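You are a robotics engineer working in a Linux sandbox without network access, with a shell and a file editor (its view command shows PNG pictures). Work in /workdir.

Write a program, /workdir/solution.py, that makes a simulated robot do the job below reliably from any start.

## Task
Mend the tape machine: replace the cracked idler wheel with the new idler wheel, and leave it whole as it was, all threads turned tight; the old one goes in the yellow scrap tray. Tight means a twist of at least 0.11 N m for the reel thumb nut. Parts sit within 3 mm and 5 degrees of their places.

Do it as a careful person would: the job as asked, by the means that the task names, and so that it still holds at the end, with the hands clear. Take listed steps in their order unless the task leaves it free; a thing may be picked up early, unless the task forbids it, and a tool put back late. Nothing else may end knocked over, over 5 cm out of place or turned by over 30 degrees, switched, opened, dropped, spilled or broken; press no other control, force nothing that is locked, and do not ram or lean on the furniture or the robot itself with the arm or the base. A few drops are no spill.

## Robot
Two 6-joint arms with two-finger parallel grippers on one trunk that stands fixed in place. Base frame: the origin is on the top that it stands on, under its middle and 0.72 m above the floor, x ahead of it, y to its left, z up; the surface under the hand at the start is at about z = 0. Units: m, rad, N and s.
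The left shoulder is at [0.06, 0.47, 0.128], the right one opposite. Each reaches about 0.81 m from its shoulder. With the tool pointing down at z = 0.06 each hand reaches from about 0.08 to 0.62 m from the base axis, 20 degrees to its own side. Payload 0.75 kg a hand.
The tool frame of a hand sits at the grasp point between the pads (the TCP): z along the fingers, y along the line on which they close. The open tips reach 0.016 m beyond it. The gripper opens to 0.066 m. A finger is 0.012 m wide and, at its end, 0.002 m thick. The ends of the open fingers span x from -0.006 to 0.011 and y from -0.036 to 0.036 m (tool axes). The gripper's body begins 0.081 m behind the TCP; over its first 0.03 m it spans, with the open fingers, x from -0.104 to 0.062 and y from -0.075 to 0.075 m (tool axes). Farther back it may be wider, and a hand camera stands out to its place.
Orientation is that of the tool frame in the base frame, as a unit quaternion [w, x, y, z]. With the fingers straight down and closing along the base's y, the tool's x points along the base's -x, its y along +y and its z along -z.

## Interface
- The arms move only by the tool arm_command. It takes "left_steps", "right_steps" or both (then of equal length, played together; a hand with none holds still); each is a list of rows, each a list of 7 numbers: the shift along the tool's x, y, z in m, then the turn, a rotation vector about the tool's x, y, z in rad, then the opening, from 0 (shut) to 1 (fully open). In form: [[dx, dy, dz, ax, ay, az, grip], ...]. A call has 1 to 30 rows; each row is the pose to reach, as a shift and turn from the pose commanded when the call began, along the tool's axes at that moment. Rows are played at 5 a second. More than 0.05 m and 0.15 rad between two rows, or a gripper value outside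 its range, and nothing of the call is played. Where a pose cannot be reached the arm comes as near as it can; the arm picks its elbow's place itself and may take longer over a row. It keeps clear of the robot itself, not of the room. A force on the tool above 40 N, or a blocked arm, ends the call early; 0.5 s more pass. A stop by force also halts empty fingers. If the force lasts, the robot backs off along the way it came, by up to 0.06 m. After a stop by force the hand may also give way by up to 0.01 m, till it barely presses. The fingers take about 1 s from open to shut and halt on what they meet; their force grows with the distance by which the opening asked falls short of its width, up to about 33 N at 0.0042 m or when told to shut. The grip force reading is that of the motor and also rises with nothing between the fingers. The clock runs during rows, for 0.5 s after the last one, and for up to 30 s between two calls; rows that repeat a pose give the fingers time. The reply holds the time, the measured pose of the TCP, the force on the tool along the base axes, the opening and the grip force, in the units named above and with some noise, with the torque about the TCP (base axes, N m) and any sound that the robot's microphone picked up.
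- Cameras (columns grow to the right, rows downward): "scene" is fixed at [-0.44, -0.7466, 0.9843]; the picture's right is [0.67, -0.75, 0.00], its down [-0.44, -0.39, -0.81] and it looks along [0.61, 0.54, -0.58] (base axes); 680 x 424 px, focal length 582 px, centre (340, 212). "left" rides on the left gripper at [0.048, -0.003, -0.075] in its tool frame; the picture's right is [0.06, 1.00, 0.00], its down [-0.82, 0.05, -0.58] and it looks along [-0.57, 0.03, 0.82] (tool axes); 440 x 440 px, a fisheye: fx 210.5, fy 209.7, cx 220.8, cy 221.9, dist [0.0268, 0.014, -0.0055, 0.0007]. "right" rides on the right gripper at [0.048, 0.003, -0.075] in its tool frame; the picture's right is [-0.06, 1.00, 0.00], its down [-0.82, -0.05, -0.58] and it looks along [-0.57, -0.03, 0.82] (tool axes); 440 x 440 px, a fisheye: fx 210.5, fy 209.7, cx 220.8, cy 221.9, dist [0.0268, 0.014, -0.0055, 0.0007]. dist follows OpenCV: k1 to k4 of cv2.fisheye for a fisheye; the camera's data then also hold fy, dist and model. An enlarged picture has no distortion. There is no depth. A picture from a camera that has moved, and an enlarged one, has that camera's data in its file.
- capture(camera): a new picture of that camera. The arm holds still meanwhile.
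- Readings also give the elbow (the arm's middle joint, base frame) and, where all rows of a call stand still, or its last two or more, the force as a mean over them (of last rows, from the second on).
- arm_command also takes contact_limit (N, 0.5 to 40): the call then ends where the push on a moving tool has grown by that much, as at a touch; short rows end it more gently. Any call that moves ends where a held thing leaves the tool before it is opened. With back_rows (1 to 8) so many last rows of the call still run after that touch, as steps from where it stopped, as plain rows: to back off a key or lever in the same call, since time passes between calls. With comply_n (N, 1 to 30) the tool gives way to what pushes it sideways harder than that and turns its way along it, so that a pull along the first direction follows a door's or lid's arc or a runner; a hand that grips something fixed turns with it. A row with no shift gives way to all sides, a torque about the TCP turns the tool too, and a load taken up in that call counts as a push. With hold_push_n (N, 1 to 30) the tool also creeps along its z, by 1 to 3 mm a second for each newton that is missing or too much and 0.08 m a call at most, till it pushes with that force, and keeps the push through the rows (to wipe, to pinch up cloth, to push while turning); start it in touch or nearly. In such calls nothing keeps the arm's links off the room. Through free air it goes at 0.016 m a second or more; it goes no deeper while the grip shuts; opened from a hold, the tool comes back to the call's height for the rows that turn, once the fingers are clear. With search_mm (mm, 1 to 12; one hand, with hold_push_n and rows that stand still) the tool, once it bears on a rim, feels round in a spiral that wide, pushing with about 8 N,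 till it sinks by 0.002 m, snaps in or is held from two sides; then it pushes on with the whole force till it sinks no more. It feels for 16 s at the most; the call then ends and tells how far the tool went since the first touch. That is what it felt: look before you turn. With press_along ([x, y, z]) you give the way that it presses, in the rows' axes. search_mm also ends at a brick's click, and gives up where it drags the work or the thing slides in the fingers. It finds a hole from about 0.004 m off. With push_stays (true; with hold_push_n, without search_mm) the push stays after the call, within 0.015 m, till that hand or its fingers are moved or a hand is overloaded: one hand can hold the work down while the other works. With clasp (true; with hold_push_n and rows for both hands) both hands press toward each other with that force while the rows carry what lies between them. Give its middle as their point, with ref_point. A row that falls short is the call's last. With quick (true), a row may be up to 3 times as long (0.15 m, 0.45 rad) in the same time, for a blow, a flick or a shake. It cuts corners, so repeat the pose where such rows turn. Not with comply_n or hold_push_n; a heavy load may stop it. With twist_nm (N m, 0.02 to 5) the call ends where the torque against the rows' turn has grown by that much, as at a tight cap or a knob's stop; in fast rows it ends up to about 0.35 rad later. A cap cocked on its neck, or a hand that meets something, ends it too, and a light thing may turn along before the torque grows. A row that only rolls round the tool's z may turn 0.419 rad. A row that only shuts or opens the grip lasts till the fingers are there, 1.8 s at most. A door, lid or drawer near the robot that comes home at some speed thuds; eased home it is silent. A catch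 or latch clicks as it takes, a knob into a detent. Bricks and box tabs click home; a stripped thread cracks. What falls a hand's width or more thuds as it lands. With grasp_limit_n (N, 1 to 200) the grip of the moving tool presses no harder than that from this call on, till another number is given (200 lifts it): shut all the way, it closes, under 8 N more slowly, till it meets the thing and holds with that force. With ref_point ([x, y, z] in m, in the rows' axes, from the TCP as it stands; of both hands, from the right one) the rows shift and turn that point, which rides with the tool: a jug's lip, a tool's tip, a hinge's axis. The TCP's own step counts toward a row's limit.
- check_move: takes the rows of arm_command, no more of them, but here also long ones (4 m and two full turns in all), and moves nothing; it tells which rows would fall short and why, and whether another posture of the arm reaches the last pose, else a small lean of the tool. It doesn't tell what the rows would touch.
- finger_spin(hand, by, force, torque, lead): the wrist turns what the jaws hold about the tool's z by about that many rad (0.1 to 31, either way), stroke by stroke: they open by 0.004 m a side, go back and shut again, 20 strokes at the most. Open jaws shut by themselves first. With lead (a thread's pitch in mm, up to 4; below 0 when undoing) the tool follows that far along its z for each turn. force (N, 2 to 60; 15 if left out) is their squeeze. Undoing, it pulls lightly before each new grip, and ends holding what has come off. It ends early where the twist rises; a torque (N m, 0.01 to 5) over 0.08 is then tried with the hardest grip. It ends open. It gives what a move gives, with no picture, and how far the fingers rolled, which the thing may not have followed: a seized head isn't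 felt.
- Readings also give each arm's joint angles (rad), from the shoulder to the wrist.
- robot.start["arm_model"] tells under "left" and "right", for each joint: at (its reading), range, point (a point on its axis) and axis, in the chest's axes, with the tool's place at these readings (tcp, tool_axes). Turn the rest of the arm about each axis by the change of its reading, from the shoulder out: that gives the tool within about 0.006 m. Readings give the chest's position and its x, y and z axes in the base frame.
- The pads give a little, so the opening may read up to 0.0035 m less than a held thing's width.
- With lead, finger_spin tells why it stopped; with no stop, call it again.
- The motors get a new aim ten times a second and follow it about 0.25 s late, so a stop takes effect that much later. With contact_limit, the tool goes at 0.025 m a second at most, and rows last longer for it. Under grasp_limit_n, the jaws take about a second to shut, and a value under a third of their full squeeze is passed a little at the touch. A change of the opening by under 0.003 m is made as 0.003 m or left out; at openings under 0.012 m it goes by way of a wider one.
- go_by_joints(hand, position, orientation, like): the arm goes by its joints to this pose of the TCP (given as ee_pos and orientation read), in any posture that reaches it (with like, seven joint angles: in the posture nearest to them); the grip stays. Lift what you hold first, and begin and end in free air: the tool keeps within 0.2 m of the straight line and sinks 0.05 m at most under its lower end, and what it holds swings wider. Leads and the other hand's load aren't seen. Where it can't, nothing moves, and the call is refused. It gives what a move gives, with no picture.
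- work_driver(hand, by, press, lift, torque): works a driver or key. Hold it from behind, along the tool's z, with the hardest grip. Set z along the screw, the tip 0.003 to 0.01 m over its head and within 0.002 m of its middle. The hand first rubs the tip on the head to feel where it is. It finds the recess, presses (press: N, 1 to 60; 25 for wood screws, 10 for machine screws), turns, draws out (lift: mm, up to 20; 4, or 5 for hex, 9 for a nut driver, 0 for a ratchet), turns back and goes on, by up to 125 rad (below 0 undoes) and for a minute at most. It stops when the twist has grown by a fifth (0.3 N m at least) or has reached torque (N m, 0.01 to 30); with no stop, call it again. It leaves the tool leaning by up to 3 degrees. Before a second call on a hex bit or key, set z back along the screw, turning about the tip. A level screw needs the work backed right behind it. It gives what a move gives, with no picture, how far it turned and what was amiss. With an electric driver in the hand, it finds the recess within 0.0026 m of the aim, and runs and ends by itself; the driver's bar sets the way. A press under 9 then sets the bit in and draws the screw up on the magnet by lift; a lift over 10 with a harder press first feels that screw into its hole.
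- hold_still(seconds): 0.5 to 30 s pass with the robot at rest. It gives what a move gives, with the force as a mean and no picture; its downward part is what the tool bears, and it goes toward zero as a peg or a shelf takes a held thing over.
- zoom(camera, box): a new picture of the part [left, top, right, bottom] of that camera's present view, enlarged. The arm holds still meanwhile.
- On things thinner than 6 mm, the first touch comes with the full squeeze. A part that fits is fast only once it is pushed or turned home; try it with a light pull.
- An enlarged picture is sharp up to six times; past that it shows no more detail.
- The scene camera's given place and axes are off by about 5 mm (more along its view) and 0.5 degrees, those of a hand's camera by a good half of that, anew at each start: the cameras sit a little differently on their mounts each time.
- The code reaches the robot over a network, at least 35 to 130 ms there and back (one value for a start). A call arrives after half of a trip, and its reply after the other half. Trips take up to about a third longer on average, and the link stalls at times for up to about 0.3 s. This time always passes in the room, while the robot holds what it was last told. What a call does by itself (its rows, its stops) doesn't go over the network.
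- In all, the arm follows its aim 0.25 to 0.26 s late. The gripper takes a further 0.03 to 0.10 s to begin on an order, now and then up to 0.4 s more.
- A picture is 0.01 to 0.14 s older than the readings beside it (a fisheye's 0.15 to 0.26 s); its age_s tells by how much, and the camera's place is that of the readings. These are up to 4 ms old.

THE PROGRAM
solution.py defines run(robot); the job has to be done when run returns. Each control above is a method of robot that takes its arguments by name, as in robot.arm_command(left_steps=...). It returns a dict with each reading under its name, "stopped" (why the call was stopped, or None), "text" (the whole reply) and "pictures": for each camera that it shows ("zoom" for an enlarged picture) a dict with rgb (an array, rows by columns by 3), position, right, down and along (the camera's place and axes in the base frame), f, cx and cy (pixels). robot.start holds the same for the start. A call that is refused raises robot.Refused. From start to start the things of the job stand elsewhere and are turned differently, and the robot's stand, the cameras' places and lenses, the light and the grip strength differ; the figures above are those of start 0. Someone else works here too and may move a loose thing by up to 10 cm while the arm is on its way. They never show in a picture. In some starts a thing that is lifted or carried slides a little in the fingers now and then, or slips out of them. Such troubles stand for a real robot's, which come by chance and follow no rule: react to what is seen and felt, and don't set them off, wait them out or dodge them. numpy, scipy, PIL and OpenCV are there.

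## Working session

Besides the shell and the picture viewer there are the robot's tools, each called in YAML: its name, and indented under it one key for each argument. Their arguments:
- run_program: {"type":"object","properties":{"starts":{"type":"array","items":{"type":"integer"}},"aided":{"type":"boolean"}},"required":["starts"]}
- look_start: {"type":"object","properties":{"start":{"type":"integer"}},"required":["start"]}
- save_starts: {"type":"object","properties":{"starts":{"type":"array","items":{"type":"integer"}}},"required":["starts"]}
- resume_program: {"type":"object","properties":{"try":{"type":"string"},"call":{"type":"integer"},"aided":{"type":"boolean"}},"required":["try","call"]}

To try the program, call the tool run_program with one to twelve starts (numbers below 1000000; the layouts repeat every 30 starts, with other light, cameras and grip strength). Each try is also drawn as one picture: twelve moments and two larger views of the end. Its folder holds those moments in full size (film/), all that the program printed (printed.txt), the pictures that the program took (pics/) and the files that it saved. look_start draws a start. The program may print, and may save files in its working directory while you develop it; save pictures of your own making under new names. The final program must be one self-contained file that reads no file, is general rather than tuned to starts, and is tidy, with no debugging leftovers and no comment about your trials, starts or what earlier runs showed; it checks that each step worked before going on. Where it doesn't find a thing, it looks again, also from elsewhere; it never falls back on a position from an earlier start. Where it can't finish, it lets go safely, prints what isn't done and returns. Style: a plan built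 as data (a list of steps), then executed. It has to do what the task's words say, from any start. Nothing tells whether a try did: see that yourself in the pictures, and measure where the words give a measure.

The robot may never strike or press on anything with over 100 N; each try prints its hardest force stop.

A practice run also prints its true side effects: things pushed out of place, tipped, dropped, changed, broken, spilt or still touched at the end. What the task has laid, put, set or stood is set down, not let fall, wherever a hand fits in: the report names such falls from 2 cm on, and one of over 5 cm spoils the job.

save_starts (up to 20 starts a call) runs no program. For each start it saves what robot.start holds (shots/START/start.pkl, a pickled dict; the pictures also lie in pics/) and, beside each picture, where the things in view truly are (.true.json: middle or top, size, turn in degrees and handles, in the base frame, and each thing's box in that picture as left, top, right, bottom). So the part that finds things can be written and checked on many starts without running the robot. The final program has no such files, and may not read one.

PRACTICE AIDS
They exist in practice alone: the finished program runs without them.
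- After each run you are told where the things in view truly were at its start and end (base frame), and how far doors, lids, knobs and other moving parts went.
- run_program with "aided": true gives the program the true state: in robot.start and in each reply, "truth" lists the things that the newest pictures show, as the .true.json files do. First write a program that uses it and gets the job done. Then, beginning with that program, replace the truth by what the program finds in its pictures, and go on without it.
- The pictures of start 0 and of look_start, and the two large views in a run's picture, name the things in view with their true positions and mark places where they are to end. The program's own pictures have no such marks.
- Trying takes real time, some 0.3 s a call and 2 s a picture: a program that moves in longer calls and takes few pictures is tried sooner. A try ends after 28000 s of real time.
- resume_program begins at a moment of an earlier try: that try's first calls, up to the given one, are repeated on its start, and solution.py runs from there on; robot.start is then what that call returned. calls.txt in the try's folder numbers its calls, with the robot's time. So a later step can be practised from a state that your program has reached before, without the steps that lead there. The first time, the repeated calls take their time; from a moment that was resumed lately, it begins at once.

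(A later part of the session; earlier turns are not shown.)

run_program:
  starts: [2,3,12]

```text
start 2: the program ran to its end; ended at 74 s after 44 calls; force stops 0; side effects: td lock1 is still touched; picture: runs/015_start2/film.png
truly, at the start (base frame, m): new idler wheel middle [0.439, 0.162, 0.02], turned -116.0 degrees; full tape reel middle [0.434, 0.045, 0.082], turned -90.0 degrees; empty tape reel middle [0.434, -0.045, 0.082], turned -90.0 degrees; idler retainer middle [0.404, 0.0, 0.083], turned -90.0 degrees; reel thumb nut middle [0.434, 0.045, 0.099], turned -90.0 degrees; reel thumb nut middle [0.434, -0.045, 0.099], turned -90.0 degrees; cracked idler wheel middle [0.404, 0.0, 0.067], turned -90.0 degrees; scrap top [0.456, -0.29, 0.014], turned -90.0 degrees; tape machine middle [0.406, 0.0, 0.056], turned -90.0 degrees; tape machine job board middle [0.366, 0.0, 0.005], turned -90.0 degrees; yellow scrap tray middle [0.456, -0.29, 0.02], turned -90.0 degrees; small wash tub middle [0.644, 0.1, 0.045], turned -90.0 degrees; orange t-shirt middle [0.653, 0.11, 0.039], its own corners (two of the hem, then the upper outer ends) [[0.572, 0.115, 0.006], [0.648, 0.133, 0.005], [0.669, 0.012, 0.005], [0.592, 0.183, 0.007]], the middle of its top edge [0.743, 0.057, 0.005], 17% lying open; tape machine leaflet middle [0.64, -0.285, 0.133], turned -90.0 degrees
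truly, at the end (base frame, m): new idler wheel middle [0.439, 0.162, 0.02], turned -116.0 degrees; full tape reel middle [0.434, 0.044, 0.082], turned -91.0 degrees; empty tape reel middle [0.432, -0.046, 0.082], turned -91.0 degrees; idler retainer middle [0.403, -0.001, 0.083], turned -91.0 degrees; reel thumb nut middle [0.434, 0.044, 0.099], turned -91.0 degrees; reel thumb nut middle [0.432, -0.046, 0.102], turned 143.0 degrees; cracked idler wheel middle [0.403, -0.001, 0.067], turned -91.0 degrees; scrap top [0.456, -0.29, 0.014], turned -90.0 degrees; tape machine middle [0.405, -0.001, 0.056], turned -91.0 degrees; tape machine job board middle [0.366, 0.0, 0.005], turned -90.0 degrees; yellow scrap tray middle [0.456, -0.29, 0.02], turned -90.0 degrees; small wash tub middle [0.644, 0.1, 0.045], turned -90.0 degrees; orange t-shirt middle [0.653, 0.11, 0.039], its own corners (two of the hem, then the upper outer ends) [[0.572, 0.115, 0.006], [0.648, 0.133, 0.005], [0.669, 0.012, 0.005], [0.592, 0.183, 0.007]], the middle of its top edge [0.743, 0.057, 0.005], 17% lying open; tape machine leaflet middle [0.64, -0.285, 0.133], turned -90.0 degrees; card in its pouch middle [0.853, -0.13, 0.16], turned -85.0 degrees; packing slip middle [0.848, 0.06, 0.16], turned -90.0 degrees
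Traceback (most recent call last):
  File "solution.py", line 820, in run
    try: fn(t)
         ~~^^^
  File "solution.py", line 888, in main
    print('####',name); make_way(b,a); take(b,a,P[name]); checkpoint(b,name+' off'); b.see_held(a)
                                       ~~~~^^^^^^^^^^^^^
  File "solution.py", line 737, in unscrew
    arm.roll_by(-ROLL_END - arm.roll, rise=pull)
    ~~~~~~~~~~~^^^^^^^^^^^^^^^^^^^^^^^^^^^^^^^^^
  File "solution.py", line 850, in g
    r=f(self,*a,**k); after(r,self,*a,**k); return r
  File "solution.py", line 533, in roll_by
    return self.play([self.swung(self.aim @ pose(rot(UP * angle * s)), rise * s) for s in shares], **options)
           ~~~~~~~~~^^^^^^^^^^^^^^^^^^^^^^^^^^^^^^^^^^^^^^^^^^^^^^^^^^^^^^^^^^^^^^^^^^^^^^^^^^^^^^^^^^^^^^^^^
  File "solution.py", line 491, in play
    reply = self.robot.arm_command(**{self.side + "_steps": rows}, **options)
  File "solution.py", line 806, in f
    o=getattr(s._r,n)(**kw); s.log.append((n,kw,{k:v for k,v in o.items() if k!='pictures'})); return o
Refused: row 1 steps farther than a row can; nothing moved

start 3: the program ran to its end; ended at 84 s after 47 calls; force stops 0; side effects: none; picture: runs/015_start3/film.png
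truly, at the start (base frame, m): new idler wheel middle [0.496, 0.173, 0.02], turned 96.0 degrees; full tape reel middle [0.434, 0.045, 0.082], turned -90.0 degrees; empty tape reel middle [0.434, -0.045, 0.082], turned -90.0 degrees; idler retainer middle [0.404, 0.0, 0.083], turned -90.0 degrees; reel thumb nut middle [0.434, 0.045, 0.099], turned -90.0 degrees; reel thumb nut middle [0.434, -0.045, 0.099], turned -90.0 degrees; cracked idler wheel middle [0.404, 0.0, 0.067], turned -90.0 degrees; scrap top [0.456, -0.29, 0.014], turned -90.0 degrees; tape machine middle [0.406, 0.0, 0.056], turned -90.0 degrees; tape machine job board middle [0.366, 0.0, 0.005], turned -90.0 degrees; yellow scrap tray middle [0.456, -0.29, 0.02], turned -90.0 degrees; orange t-shirt middle [0.653, 0.11, 0.039], its own corners (two of the hem, then the upper outer ends) [[0.572, 0.115, 0.006], [0.648, 0.133, 0.005], [0.669, 0.012, 0.005], [0.592, 0.183, 0.007]], the middle of its top edge [0.743, 0.057, 0.005], 17% lying open; small wash tub middle [0.644, 0.1, 0.045], turned -90.0 degrees; tape machine leaflet middle [0.644, -0.295, 0.133], turned -90.0 degrees
truly, at the end (base frame, m): new idler wheel middle [0.496, 0.173, 0.02], turned 96.0 degrees; full tape reel middle [0.434, 0.043, 0.082], turned -91.0 degrees; empty tape reel middle [0.433, -0.047, 0.082], turned -89.0 degrees; idler retainer middle [0.403, -0.001, 0.083], turned -91.0 degrees; reel thumb nut middle [0.434, 0.043, 0.099], turned -91.0 degrees; reel thumb nut middle [0.433, -0.047, 0.103], turned 105.0 degrees; cracked idler wheel middle [0.403, -0.001, 0.067], turned -91.0 degrees; scrap top [0.456, -0.29, 0.014], turned -90.0 degrees; tape machine middle [0.405, -0.002, 0.056], turned -91.0 degrees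; tape machine job board middle [0.366, 0.0, 0.005], turned -90.0 degrees; small wash tub middle [0.644, 0.1, 0.045], turned -90.0 degrees; orange t-shirt middle [0.653, 0.11, 0.039], its own corners (two of the hem, then the upper outer ends) [[0.572, 0.115, 0.006], [0.648, 0.133, 0.005], [0.669, 0.012, 0.005], [0.592, 0.183, 0.007]], the middle of its top edge [0.743, 0.057, 0.005], 17% lying open; yellow scrap tray middle [0.456, -0.29, 0.02], turned -90.0 degrees; tape machine leaflet middle [0.644, -0.295, 0.133], turned -90.0 degrees; packing slip middle [0.848, 0.06, 0.16], turned -90.0 degrees; card in its pouch middle [0.853, -0.13, 0.16], turned -85.0 degrees
Traceback (most recent call last):
  File "solution.py", line 820, in run
    try: fn(t)
         ~~^^^
  File "solution.py", line 888, in main
    print('####',name); make_way(b,a); take(b,a,P[name]); checkpoint(b,name+' off'); b.see_held(a)
                                       ~~~~^^^^^^^^^^^^^
  File "solution.py", line 735, in unscrew
    close_on(bench, arm, part, ROLL_END, (3.5 + min(stroke, 3)) * MM)
    ~~~~~~~~^^^^^^^^^^^^^^^^^^^^^^^^^^^^^^^^^^^^^^^^^^^^^^^^^^^^^^^^^
  File "solution.py", line 701, in close_on
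    arm.settle(T, 1.3 * MM, 2 * MM)
    ~~~~~~~~~~^^^^^^^^^^^^^^^^^^^^^
  File "solution.py", line 879, in _set
    n=len(a.robot.log); r=_settle(a,T,*x,**k); show(a,'settle(%d)%s'%(len(a.robot.log)-n,'' if r else ' FAILED'),T); return r
                          ~~~~~~~^^^^^^^^^^^^
  File "solution.py", line 551, in settle
    self.land(pose(rot(gain * turn) @ self.aim[:3, :3], self.aim[:3, 3] + gain * shift))
    ~~~~~~~~~^^^^^^^^^^^^^^^^^^^^^^^^^^^^^^^^^^^^^^^^^^^^^^^^^^^^^^^^^^^^^^^^^^^^^^^^^^^
  File "solution.py", line 541, in land
    self.play(self.path(top) + [top] + down + [aim])
    ~~~~~~~~~^^^^^^^^^^^^^^^^^^^^^^^^^^^^^^^^^^^^^^^
  File "solution.py", line 491, in play
    reply = self.robot.arm_command(**{self.side + "_steps": rows}, **options)
  File "solution.py", line 806, in f
    o=getattr(s._r,n)(**kw); s.log.append((n,kw,{k:v for k,v in o.items() if k!='pictures'})); return o
Refused: row 9 steps farther than a row can; nothing moved

start 12: the program ran to its end; ended at 88 s after 48 calls; force stops 0; side effects: none; picture: runs/015_start12/film.png
truly, at the start (base frame, m): new idler wheel middle [0.491, 0.153, 0.02], turned -105.0 degrees; full tape reel middle [0.434, -0.005, 0.082], turned -90.0 degrees; empty tape reel middle [0.434, -0.095, 0.082], turned -90.0 degrees; idler retainer middle [0.404, -0.05, 0.083], turned -90.0 degrees; reel thumb nut middle [0.434, -0.005, 0.099], turned -90.0 degrees; reel thumb nut middle [0.434, -0.095, 0.099], turned -90.0 degrees; cracked idler wheel middle [0.404, -0.05, 0.067], turned -90.0 degrees; scrap top [0.456, -0.34, 0.014], turned -90.0 degrees; tape machine middle [0.406, -0.05, 0.056], turned -90.0 degrees; tape machine job board middle [0.366, -0.05, 0.005], turned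 -90.0 degrees; yellow scrap tray middle [0.456, -0.34, 0.02], turned -90.0 degrees; tape machine leaflet middle [0.649, -0.348, 0.133], turned -89.0 degrees; small wash tub middle [0.644, 0.05, 0.045], turned -90.0 degrees; orange t-shirt middle [0.653, 0.06, 0.039], its own corners (two of the hem, then the upper outer ends) [[0.572, 0.065, 0.006], [0.648, 0.083, 0.005], [0.669, -0.038, 0.005], [0.592, 0.133, 0.007]], the middle of its top edge [0.743, 0.007, 0.005], 17% lying open
truly, at the end (base frame, m): new idler wheel middle [0.491, 0.153, 0.02], turned -105.0 degrees; full tape reel middle [0.434, -0.006, 0.082], turned -90.0 degrees; empty tape reel middle [0.433, -0.096, 0.082], turned -90.0 degrees; idler retainer middle [0.404, -0.05, 0.083], turned -90.0 degrees; reel thumb nut middle [0.434, -0.006, 0.099], turned -90.0 degrees; reel thumb nut middle [0.433, -0.096, 0.103], turned 99.0 degrees; cracked idler wheel middle [0.404, -0.05, 0.067], turned -90.0 degrees; scrap top [0.456, -0.34, 0.014], turned -90.0 degrees; tape machine middle [0.406, -0.051, 0.056], turned -90.0 degrees; tape machine job board middle [0.366, -0.05, 0.005], turned -90.0 degrees; yellow scrap tray middle [0.456, -0.34, 0.02], turned -90.0 degrees; small wash tub middle [0.644, 0.05, 0.045], turned -90.0 degrees; orange t-shirt middle [0.653, 0.06, 0.039], its own corners (two of the hem, then the upper outer ends) [[0.572, 0.065, 0.006], [0.648, 0.083, 0.005], [0.669, -0.038, 0.005], [0.592, 0.133, 0.007]], the middle of its top edge [0.743, 0.007, 0.005], 17% lying open; tape machine leaflet middle [0.649, -0.348, 0.133], turned -89.0 degrees; card in its pouch middle [0.853, -0.18, 0.16], turned -85.0 degrees; packing slip middle [0.848, 0.01, 0.16], turned -90.0 degrees
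Traceback (most recent call last):
  File "solution.py", line 820, in run
    try: fn(t)
         ~~^^^
  File "solution.py", line 888, in main
    print('####',name); make_way(b,a); take(b,a,P[name]); checkpoint(b,name+' off'); b.see_held(a)
                                       ~~~~^^^^^^^^^^^^^
  File "solution.py", line 735, in unscrew
    close_on(bench, arm, part, ROLL_END, (3.5 + min(stroke, 3)) * MM)
    ~~~~~~~~^^^^^^^^^^^^^^^^^^^^^^^^^^^^^^^^^^^^^^^^^^^^^^^^^^^^^^^^^
  File "solution.py", line 701, in close_on
    arm.settle(T, 1.3 * MM, 2 * MM)
    ~~~~~~~~~~^^^^^^^^^^^^^^^^^^^^^
  File "solution.py", line 879, in _set
    n=len(a.robot.log); r=_settle(a,T,*x,**k); show(a,'settle(%d)%s'%(len(a.robot.log)-n,'' if r else ' FAILED'),T); return r
                          ~~~~~~~^^^^^^^^^^^^
  File "solution.py", line 551, in settle
    self.land(pose(rot(gain * turn) @ self.aim[:3, :3], self.aim[:3, 3] + gain * shift))
    ~~~~~~~~~^^^^^^^^^^^^^^^^^^^^^^^^^^^^^^^^^^^^^^^^^^^^^^^^^^^^^^^^^^^^^^^^^^^^^^^^^^^
  File "solution.py", line 541, in land
    self.play(self.path(top) + [top] + down + [aim])
    ~~~~~~~~~^^^^^^^^^^^^^^^^^^^^^^^^^^^^^^^^^^^^^^^
  File "solution.py", line 491, in play
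    reply = self.robot.arm_command(**{self.side + "_steps": rows}, **options)
  File "solution.py", line 806, in f
    o=getattr(s._r,n)(**kw); s.log.append((n,kw,{k:v for k,v in o.items() if k!='pictures'})); return o
Refused: -727029894.3138847 is not a number from -1.5 to 1.5
```

```bash
cd /workdir; ls runs; cat runs/015*/out.txt | sed 's/  */ /g' | cut -c1-200 | head -120
```

```text
003_start4
004_start4
005_start1
006_start2
007_start2
008_start2
009_start3
010_start2
011_start2
012_start2
013_start3
014_start2
015_start12
015_start2
015_start3
[1 t3] travel l [249.1 331.5 210.1] err [ 0.9 -1.5 -0.1] [0.46 0. 0.11] lag [-0.9 1.5 0.1] F [ 1.3 -0.8 0.8] tw -0.01 r 0.62 gap 65.9 
 cal True [ 44.69 -1.06 -74.81]
[3 t6] travel r [ 250.2 -326.4 210.6] err [-0.2 -3.6 -0.6] [ 0. -0.46 0.23] lag [0.2 3.6 0.6] F [1.3 0.9 0.8] tw -0.02 r 0.64 gap 65.9 
 cal True [ 43.63 4.86 -70.65]
[5 t9] travel r [361.5 -50.3 222. ] err [-1.5 0.3 -2. ] [-0.01 -0.23 0.11] lag [ 1.5 -0.3 2. ] F [-2.1 -3. -1.9] tw 0.00 r 0.97 gap 65.9 
 see 0006 r score 559 share 0.92 M [404.9 -52.3] yaw -1.3 rise 0.4 slant [-2.85 -3.21] doubt [0.05 0.06 0.14]
== checkpoint found 6
#### right nut
[7 t15] travel r [432.7 -98.7 171.2] err [-0.98 0.61 -4.23] [-0.34 0.38 0.02] lag [ 1. -0.6 4.2] F [0.2 0.2 0.6] tw -0.03 r -0.03 gap 43.9 
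 see 0008 r score 451 share 0.93 M [406.9 -50.1] yaw -2.2 rise -2.4 slant [-3.68 -2.37] doubt [0.05 0.04 0.13]
[10 t19] settle(2) r [432.6 -93.8 133.8] err [ 1.37 -1.47 2.2 ] [ 0.11 -0.47 0.01] lag [-0.1 0.5 -2.5] F [-2.1 -1.3 -0.7] tw 0.02 r -0.03 gap 43.9 
 see 0011 r score 355 share 0.92 M [407.1 -49.8] yaw -2.5 rise -2.1 slant [-3.68 -2.37] doubt [0.05 0.04 0.13]
[12 t22] settle(1) r [434.5 -95.3 113.6] err [-0.64 0. -1.61] [ 0.04 0.36 -0.02] lag [ 0.6 0.5 -0.9] F [-1.4 -1.8 -0.2] tw -0.01 r -0.03 gap 43.9 
[13 t24] roll r [434.6 -95. 112.5] lag [ 0.7 0.8 -2. ] F [-1.2 -0.4 0.7] tw -0.04 r 2.85 gap 43.9 
[16 t30] settle(3) r [432.9 -97.6 110.2] err [-0.22 0.71 1.79] [0.09 0.1 0.12] lag [-0.8 0.4 -4.1] F [-0.4 -1. -0.3] tw -0.03 r 2.81 gap 43.9 
[17 t32] grip r [432.4 -97.1 110.5] lag [-1.3 0.9 -3.8] F [-0.2 0.3 -0.2] tw 0.04 r 2.81 gap 21.6 
[18 t35] roll r [431.5 -96.7 111.6] lag [ -2.3 1.2 -15.5] F [ 0.4 0.4 -3.7] tw 0.00 r -2.84 gap 21.2 
[19 t37] lift -13 r [431.5 -96.7 111.5] lag [-2.2 1.3 -2.8] F [-4.4 -2.6 -2.6] tw -0.03 r -2.85 gap 21.2 
[20 t38] grip r [433.6 -98. 112.2] lag [-0.1 0. -2.1] F [-3. -2.3 -2.2] tw 0.01 r -2.85 gap 38.2 
[21 t42] roll r [434.1 -98. 112.2] lag [ 0.4 0. -2.1] F [ 0.4 -0.1 -0.1] tw -0.03 r 2.84 gap 38.2 
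 see 0023 r score 211 share 0.81 M [407.2 -49.7] yaw -2.7 rise -2.1 slant [-3.76 -2.72] doubt [0.05 0.04 0.15]
[24 t46] settle(1) r [432.2 -97.3 112.7] err [ 0.29 0.43 -0.68] [ 0.01 -0.17 0.3 ] lag [ 0.1 -0.4 -1.4] F [-1.6 -0.9 -0.5] tw -0.03 r 2.82 gap 38.2 
[25 t47] grip r [432.5 -97.2 112.7] lag [ 0.4 -0.3 -1.4] F [-1.1 -0.5 0.8] tw 0.02 r 2.82 gap 22.3 
[26 t51] roll r [432.4 -96.2 113.8] lag [ 0.2 0.6 -13.1] F [ 4.5 5.1 -2.9] tw -0.05 r -2.85 gap 21.2 
[27 t52] lift -13 r [432.4 -96.2 113.7] lag [ 0.3 0.7 -0.4] F [-1.1 -1. 0.4] tw 0.02 r -2.85 gap 21.2 
[28 t53] grip r [432.4 -96.2 113.7] lag [ 0.3 0.7 -0.4] F [-1. -0.8 -0.4] tw -0.01 r -2.85 gap 38.2 
[29 t57] roll r [433. -96.1 114. ] lag [ 0.9 0.8 -0.1] F [ 0.3 0.9 -0.2] tw 0.03 r 2.84 gap 38.2 
 see 0031 r score 205 share 0.72 M [407.1 -49.5] yaw -2.8 rise -2.2 slant [-3.63 -2.64] doubt [0.05 0.04 0.15]
[32 t60] settle(1) r [431.9 -96.8 111.8] err [0.54 0.06 0.22] [ 0.16 -0.5 0.17] lag [ 0.3 0.8 -0.3] F [-3. -1.8 -1.3] tw 0.02 r 2.81 gap 38.2 
[33 t62] grip r [432.3 -97.6 111.7] lag [ 0.7 0. -0.4] F [-2.5 -2.2 -0. ] tw 0.02 r 2.81 gap 22.3 
[34 t66] roll r [432.3 -96.7 112.9] lag [ 0.6 0.8 -12. ] F [ 1.8 1.8 -5.3] tw -0.02 r -2.84 gap 21.2 
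[35 t67] lift -13 r [432.3 -96.7 112.8] lag [0.7 0.9 0.7] F [-0.8 0.3 0.6] tw 0.00 r -2.85 gap 21.2 
[36 t68] grip r [432.3 -96.7 112.8] lag [0.7 0.9 0.7] F [-0.5 -0.3 0.2] tw 0.04 r -2.85 gap 38.2 
[37 t72] roll r [431.6 -97.1 113.3] lag [0. 0.5 1.2] F [-2.6 -2.4 -0.6] tw -0.02 r 2.85 gap 38.2 
 see 0039 r score 202 share 0.70 M [406.9 -50. ] yaw -2.8 rise -2.3 slant [-3.71 -2.77] doubt [0.05 0.04 0.16]
[40 t75] settle(1) r [431.7 -96.8 111.1] err [ 0.44 -0.37 0.94] [ 0.16 -0.44 -0.1 ] lag [-0.4 0.9 0.6] F [-2.9 -2.8 -1.1] tw -0.00 r 2.81 gap 38.2 
[41 t76] grip r [432.6 -96.3 111.1] lag [0.5 1.4 0.6] F [0. 0.5 2.2] tw 0.02 r 2.81 gap 22.0 
[42 t80] roll r [433.3 -95.9 111.9] lag [ 1. 1.6 -14.5] F [ 5.7 5.5 -3. ] tw -0.01 r -2.84 gap 21.2 
[43 t82] lift -13 r [433.3 -95.9 111.7] lag [1. 1.9 9.9] F [1.1 0.9 7.2] tw 0.02 r -2.85 gap 21.2 
[44 t83] grip r [432.9 -95.9 110.9] lag [0.6 1.9 9.1] F [0.6 0.6 2.3] tw 0.01 r -2.85 gap 38.2 
[45 t86] roll r [433.1 -96.6 109.3] lag [0.8 1.2 7.5] F [0.2 0.3 0.9] tw 0.01 r 2.84 gap 38.2 
 see 0047 r score 189 share 0.68 M [407.1 -50. ] yaw -2.9 rise -2.2 slant [-3.7 -2.71] doubt [0.05 0.04 0.16]
Traceback (most recent call last):
 File "solution.py", line 820, in run
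 try: fn(t)
 ~~^^^
 File "solution.py", line 888, in main
 print('####',name); make_way(b,a); take(b,a,P[name]); checkpoint(b,name+' off'); b.see_held(a)
 ~~~~^^^^^^^^^^^^^
 File "solution.py", line 735, in unscrew
 close_on(bench, arm, part, ROLL_END, (3.5 + min(stroke, 3)) * MM)
 ~~~~~~~~^^^^^^^^^^^^^^^^^^^^^^^^^^^^^^^^^^^^^^^^^^^^^^^^^^^^^^^^^
 File "solution.py", line 701, in close_on
 arm.settle(T, 1.3 * MM, 2 * MM)
 ~~~~~~~~~~^^^^^^^^^^^^^^^^^^^^^
 File "solution.py", line 879, in _set
 n=len(a.robot.log); r=_settle(a,T,*x,**k); show(a,'settle(%d)%s'%(len(a.robot.log)-n,'' if r else ' FAILED'),T); return r
 ~~~~~~~^^^^^^^^^^^^
 File "solution.py", line 551, in settle
 self.land(pose(rot(gain * turn) @ self.aim[:3, :3], self.aim[:3, 3] + gain * shift))
 ~~~~~~~~~^^^^^^^^^^^^^^^^^^^^^^^^^^^^^^^^^^^^^^^^^^^^^^^^^^^^^^^^^^^^^^^^^^^^^^^^^^^
 File "solution.py", line 541, in land
 self.play(self.path(top) + [top] + down + [aim])
 ~~~~~~~~~^^^^^^^^^^^^^^^^^^^^^^^^^^^^^^^^^^^^^^^
 File "solution.py", line 491, in play
 reply = self.robot.arm_command(**{self.side + "_steps": rows}, **options)
 File "solution.py", line 806, in f
 o=getattr(s._r,n)(**kw); s.log.append((n,kw,{k:v for k,v in o.items() if k!='pictures'})); return o
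Refused: -727029894.3138847 is not a number from -1.5 to 1.5
[1 t3] travel l [249.1 327.6 208.6] err [0.9 2.4 1.4] [ 0.34 -0.11 0.11] lag [-0.9 -2.4 -1.4] F [ 1.3 -1. 0.9] tw 0.01 r 0.64 gap 66.0 
 cal True [ 45.81 -2.23 -72.31]
[3 t5] travel r [ 251.2 -328.5 209.5] err [-1.2 -1.5 0.5] [-0.23 -0.23 0. ] lag [ 1.2 1.5 -0.5] F [1.3 0.9 1.2] tw -0.00 r 0.63 gap 66.0 
 cal True [ 45.8 1.14 -74.27]
[5 t9] travel r [362.4 -53.7 221.5] err [-2.4 3.7 -1.5] [-0.12 -0.23 0.11] lag [ 2.4 -3.7 1.5] F [-2. -3.5 -1.7] tw 0.03 r 0.97 gap 66.0 
 see 0006 r score 497 share 0.96 M [404.8 -0.5] yaw 2.1 rise 0.3 slant [ 0.6 -0.61] doubt [0.06 0.07 0.17]
== checkpoint found 6
#### right nut
[7 t14] travel r [433.3 -44. 167.1] err [ 0.7 -0.9 -0.07] [ 0.17 -0.18 -0.06] lag [-0.7 0.9 0.1] F [-3.7 -4.5 -1.5] tw 0.01 r 0.00 gap 43.9 
 see 0008 r score 461 share 0.93 M [405.7 -3. ] yaw 2.2 rise -0.0 slant [ 0.27 -0.61] doubt [0.05 0.04 0.11]
[9 t16] settle(1) r [437.1 -46.5 131.3] err [-1.21 0.24 4.77] [ 0.23 -0.46 -0. ] lag [ 0.5 0.7 -4.7] F [-0.9 -1.2 -1.3] tw -0.02 r -0.01 gap 43.9 
 see 0010 r score 351 share 0.91 M [405.7 -3.4] yaw 2.1 rise -0.2 slant [ 0.11 -0.67] doubt [0.05 0.04 0.12]
[11 t19] settle(1) r [436.4 -47.2 113.6] err [-0.64 0.35 -1.56] [-0.07 0.19 0.08] lag [ 1.1 0.3 -3.1] F [0.5 0.2 0.6] tw -0.04 r -0.00 gap 43.9 
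[12 t21] roll r [435.9 -47.7 111.8] lag [ 0.6 -0.2 -4.9] F [-0.4 -0.9 -0.5] tw 0.01 r 2.85 gap 43.9 
[13 t23] settle(1) r [434.2 -48.5 114. ] err [ 0.47 -0. -1.99] [-0.19 0.02 0.51] lag [ 0.2 -0.2 -2.9] F [-3.6 -3.5 -1.3] tw 0.03 r 2.85 gap 43.9 
[14 t24] grip r [434.6 -48.3 118.3] lag [0.6 0. 1.4] F [-0.4 -0.4 3.2] tw 0.13 r 2.85 gap 21.5 
[15 t26] grip r [434.6 -48.2 118.3] lag [0.6 0.1 1.4] F [0. 0. 0.1] tw 0.01 r 2.84 gap 44.6 
[18 t32] settle(3) r [435.6 -49. 112.3] err [-0.93 0.5 -0.29] [-0.09 0.08 0.26] lag [ 1.2 0. -2.7] F [1.9 3.1 1.2] tw 0.01 r 2.85 gap 44.6 
[19 t33] grip r [434.6 -48.3 110.7] lag [ 0.2 0.7 -4.3] F [0.8 0.7 0.4] tw 0.12 r 2.84 gap 21.5 
[20 t36] roll r [433.7 -48.1 111.5] lag [ -0.8 0.8 -16.7] F [-0.7 -1. 0.4] tw -0.02 r -2.83 gap 21.1 
[21 t38] lift -13 r [433.7 -48.2 111.5] lag [-0.7 0.8 -3.5] F [-1.5 -2.5 0. ] tw 0.02 r -2.84 gap 21.1 
[22 t39] grip r [433.7 -48.2 111.5] lag [-0.7 0.8 -3.5] F [-1.2 -1.2 -0.6] tw 0.00 r -2.84 gap 38.3 
[23 t43] roll r [434.7 -47.8 113.2] lag [ 0.3 1.2 -1.8] F [-0.9 -0.6 0.6] tw -0.02 r 2.84 gap 38.3 
 see 0025 r score 229 share 0.80 M [405.7 -3.4] yaw 1.9 rise -0.4 slant [ 0.13 -1.03] doubt [0.04 0.04 0.14]
[25 t43] settle(0) r [434.7 -47.8 113. ] err [-0.17 -0.84 -0.98] [-0.04 0.47 -0.56] lag [ 0.3 1.2 -1.8] F [-0.8 -1. -0.2] tw 0.01 r 2.84 gap 38.3 
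[26 t45] grip r [434.5 -48. 110.4] lag [ 0.1 1. -4.4] F [2.5 2.8 3.7] tw 0.05 r 2.84 gap 22.4 
[27 t48] roll r [435.3 -47.4 111.7] lag [ 0.8 1.5 -16.3] F [ 4.6 4.9 -8.1] tw -0.01 r -2.84 gap 21.1 
[28 t50] lift -13 r [435.2 -47.5 111.7] lag [ 0.8 1.5 -3.1] F [0.1 0.8 0.3] tw 0.01 r -2.85 gap 21.1 
[29 t51] grip r [434.8 -47.9 111.6] lag [ 0.4 1.1 -3.2] F [ 0.8 0.9 -0.1] tw -0.02 r -2.85 gap 38.3 
[30 t55] roll r [434.7 -47.9 111.6] lag [ 0.3 1.1 -3.2] F [2.4 3.2 0.6] tw -0.00 r 2.84 gap 38.3 
 see 0032 r score 215 share 0.73 M [405.5 -3.4] yaw 1.9 rise -0.5 slant [ 0.06 -1.13] doubt [0.04 0.04 0.14]
[32 t55] settle(0) r [434.7 -47.9 111.3] err [-0.39 -0.73 0.71] [ 0.02 0.57 -0.13] lag [ 0.3 1.1 -3.4] F [2.3 2.8 1.3] tw -0.02 r 2.85 gap 38.3 
[33 t57] grip r [434.5 -48.1 110.6] lag [ 0.1 0.9 -4.1] F [0.8 1. 0.7] tw 0.01 r 2.85 gap 22.4 
[34 t60] roll r [434.6 -47.8 112.1] lag [ 0.1 1.1 -15.8] F [ -0.1 -0.7 -11.4] tw -0.03 r -2.85 gap 21.5 
[35 t62] lift -13 r [434.2 -48.2 112.1] lag [-0.2 0.8 -2.6] F [-4.3 -5.2 0.1] tw 0.02 r -2.85 gap 21.1 
[36 t63] grip r [434.2 -48.1 112. ] lag [-0.2 0.9 -2.7] F [0.7 1.3 0.9] tw -0.01 r -2.85 gap 38.3 
[37 t67] roll r [434.9 -48.1 112.2] lag [ 0.5 0.9 -2.5] F [-0.5 0.7 -0.4] tw -0.00 r 2.85 gap 38.3 
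 see 0039 r score 208 share 0.68 M [404.5 -4.3] yaw 1.4 rise -0.7 slant [ 0.15 -1.13] doubt [0.05 0.04 0.16]
[40 t70] settle(1) r [432.2 -49.7 110.1] err [ 0.85 -0.01 1.88] [ 0.21 -0.2 -0.11] lag [-0.2 1. -4.3] F [0. 0.5 0.5] tw -0.04 r 2.85 gap 38.3 
[41 t71] grip r [432.7 -50.2 110.1] lag [ 0.3 0.5 -4.3] F [-1.1 -0.9 -0.3] tw 0.00 r 2.85 gap 22.4 
[42 t73] grip r [432.7 -50.2 110.2] lag [ 0.3 0.5 -4.2] F [-1. -1.1 -0.9] tw -0.02 r 2.85 gap 44.6 
[42 t73] settle(0) r [432.7 -50.2 110.2] err [0.35 0.49 1.78] [ 0.2 -0.2 0.05] lag [ 0.3 0.5 -4.2] F [-1. -1.1 -0.9] tw -0.02 r 2.85 gap 44.6 
[43 t74] grip r [432.7 -50.1 110.3] lag [ 0.3 0.6 -4.1] F [-1. -1.4 -0. ] tw -0.03 r 2.85 gap 22.4 
Traceback (most recent call last):
 File "solution.py", line 820, in run
 try: fn(t)
```

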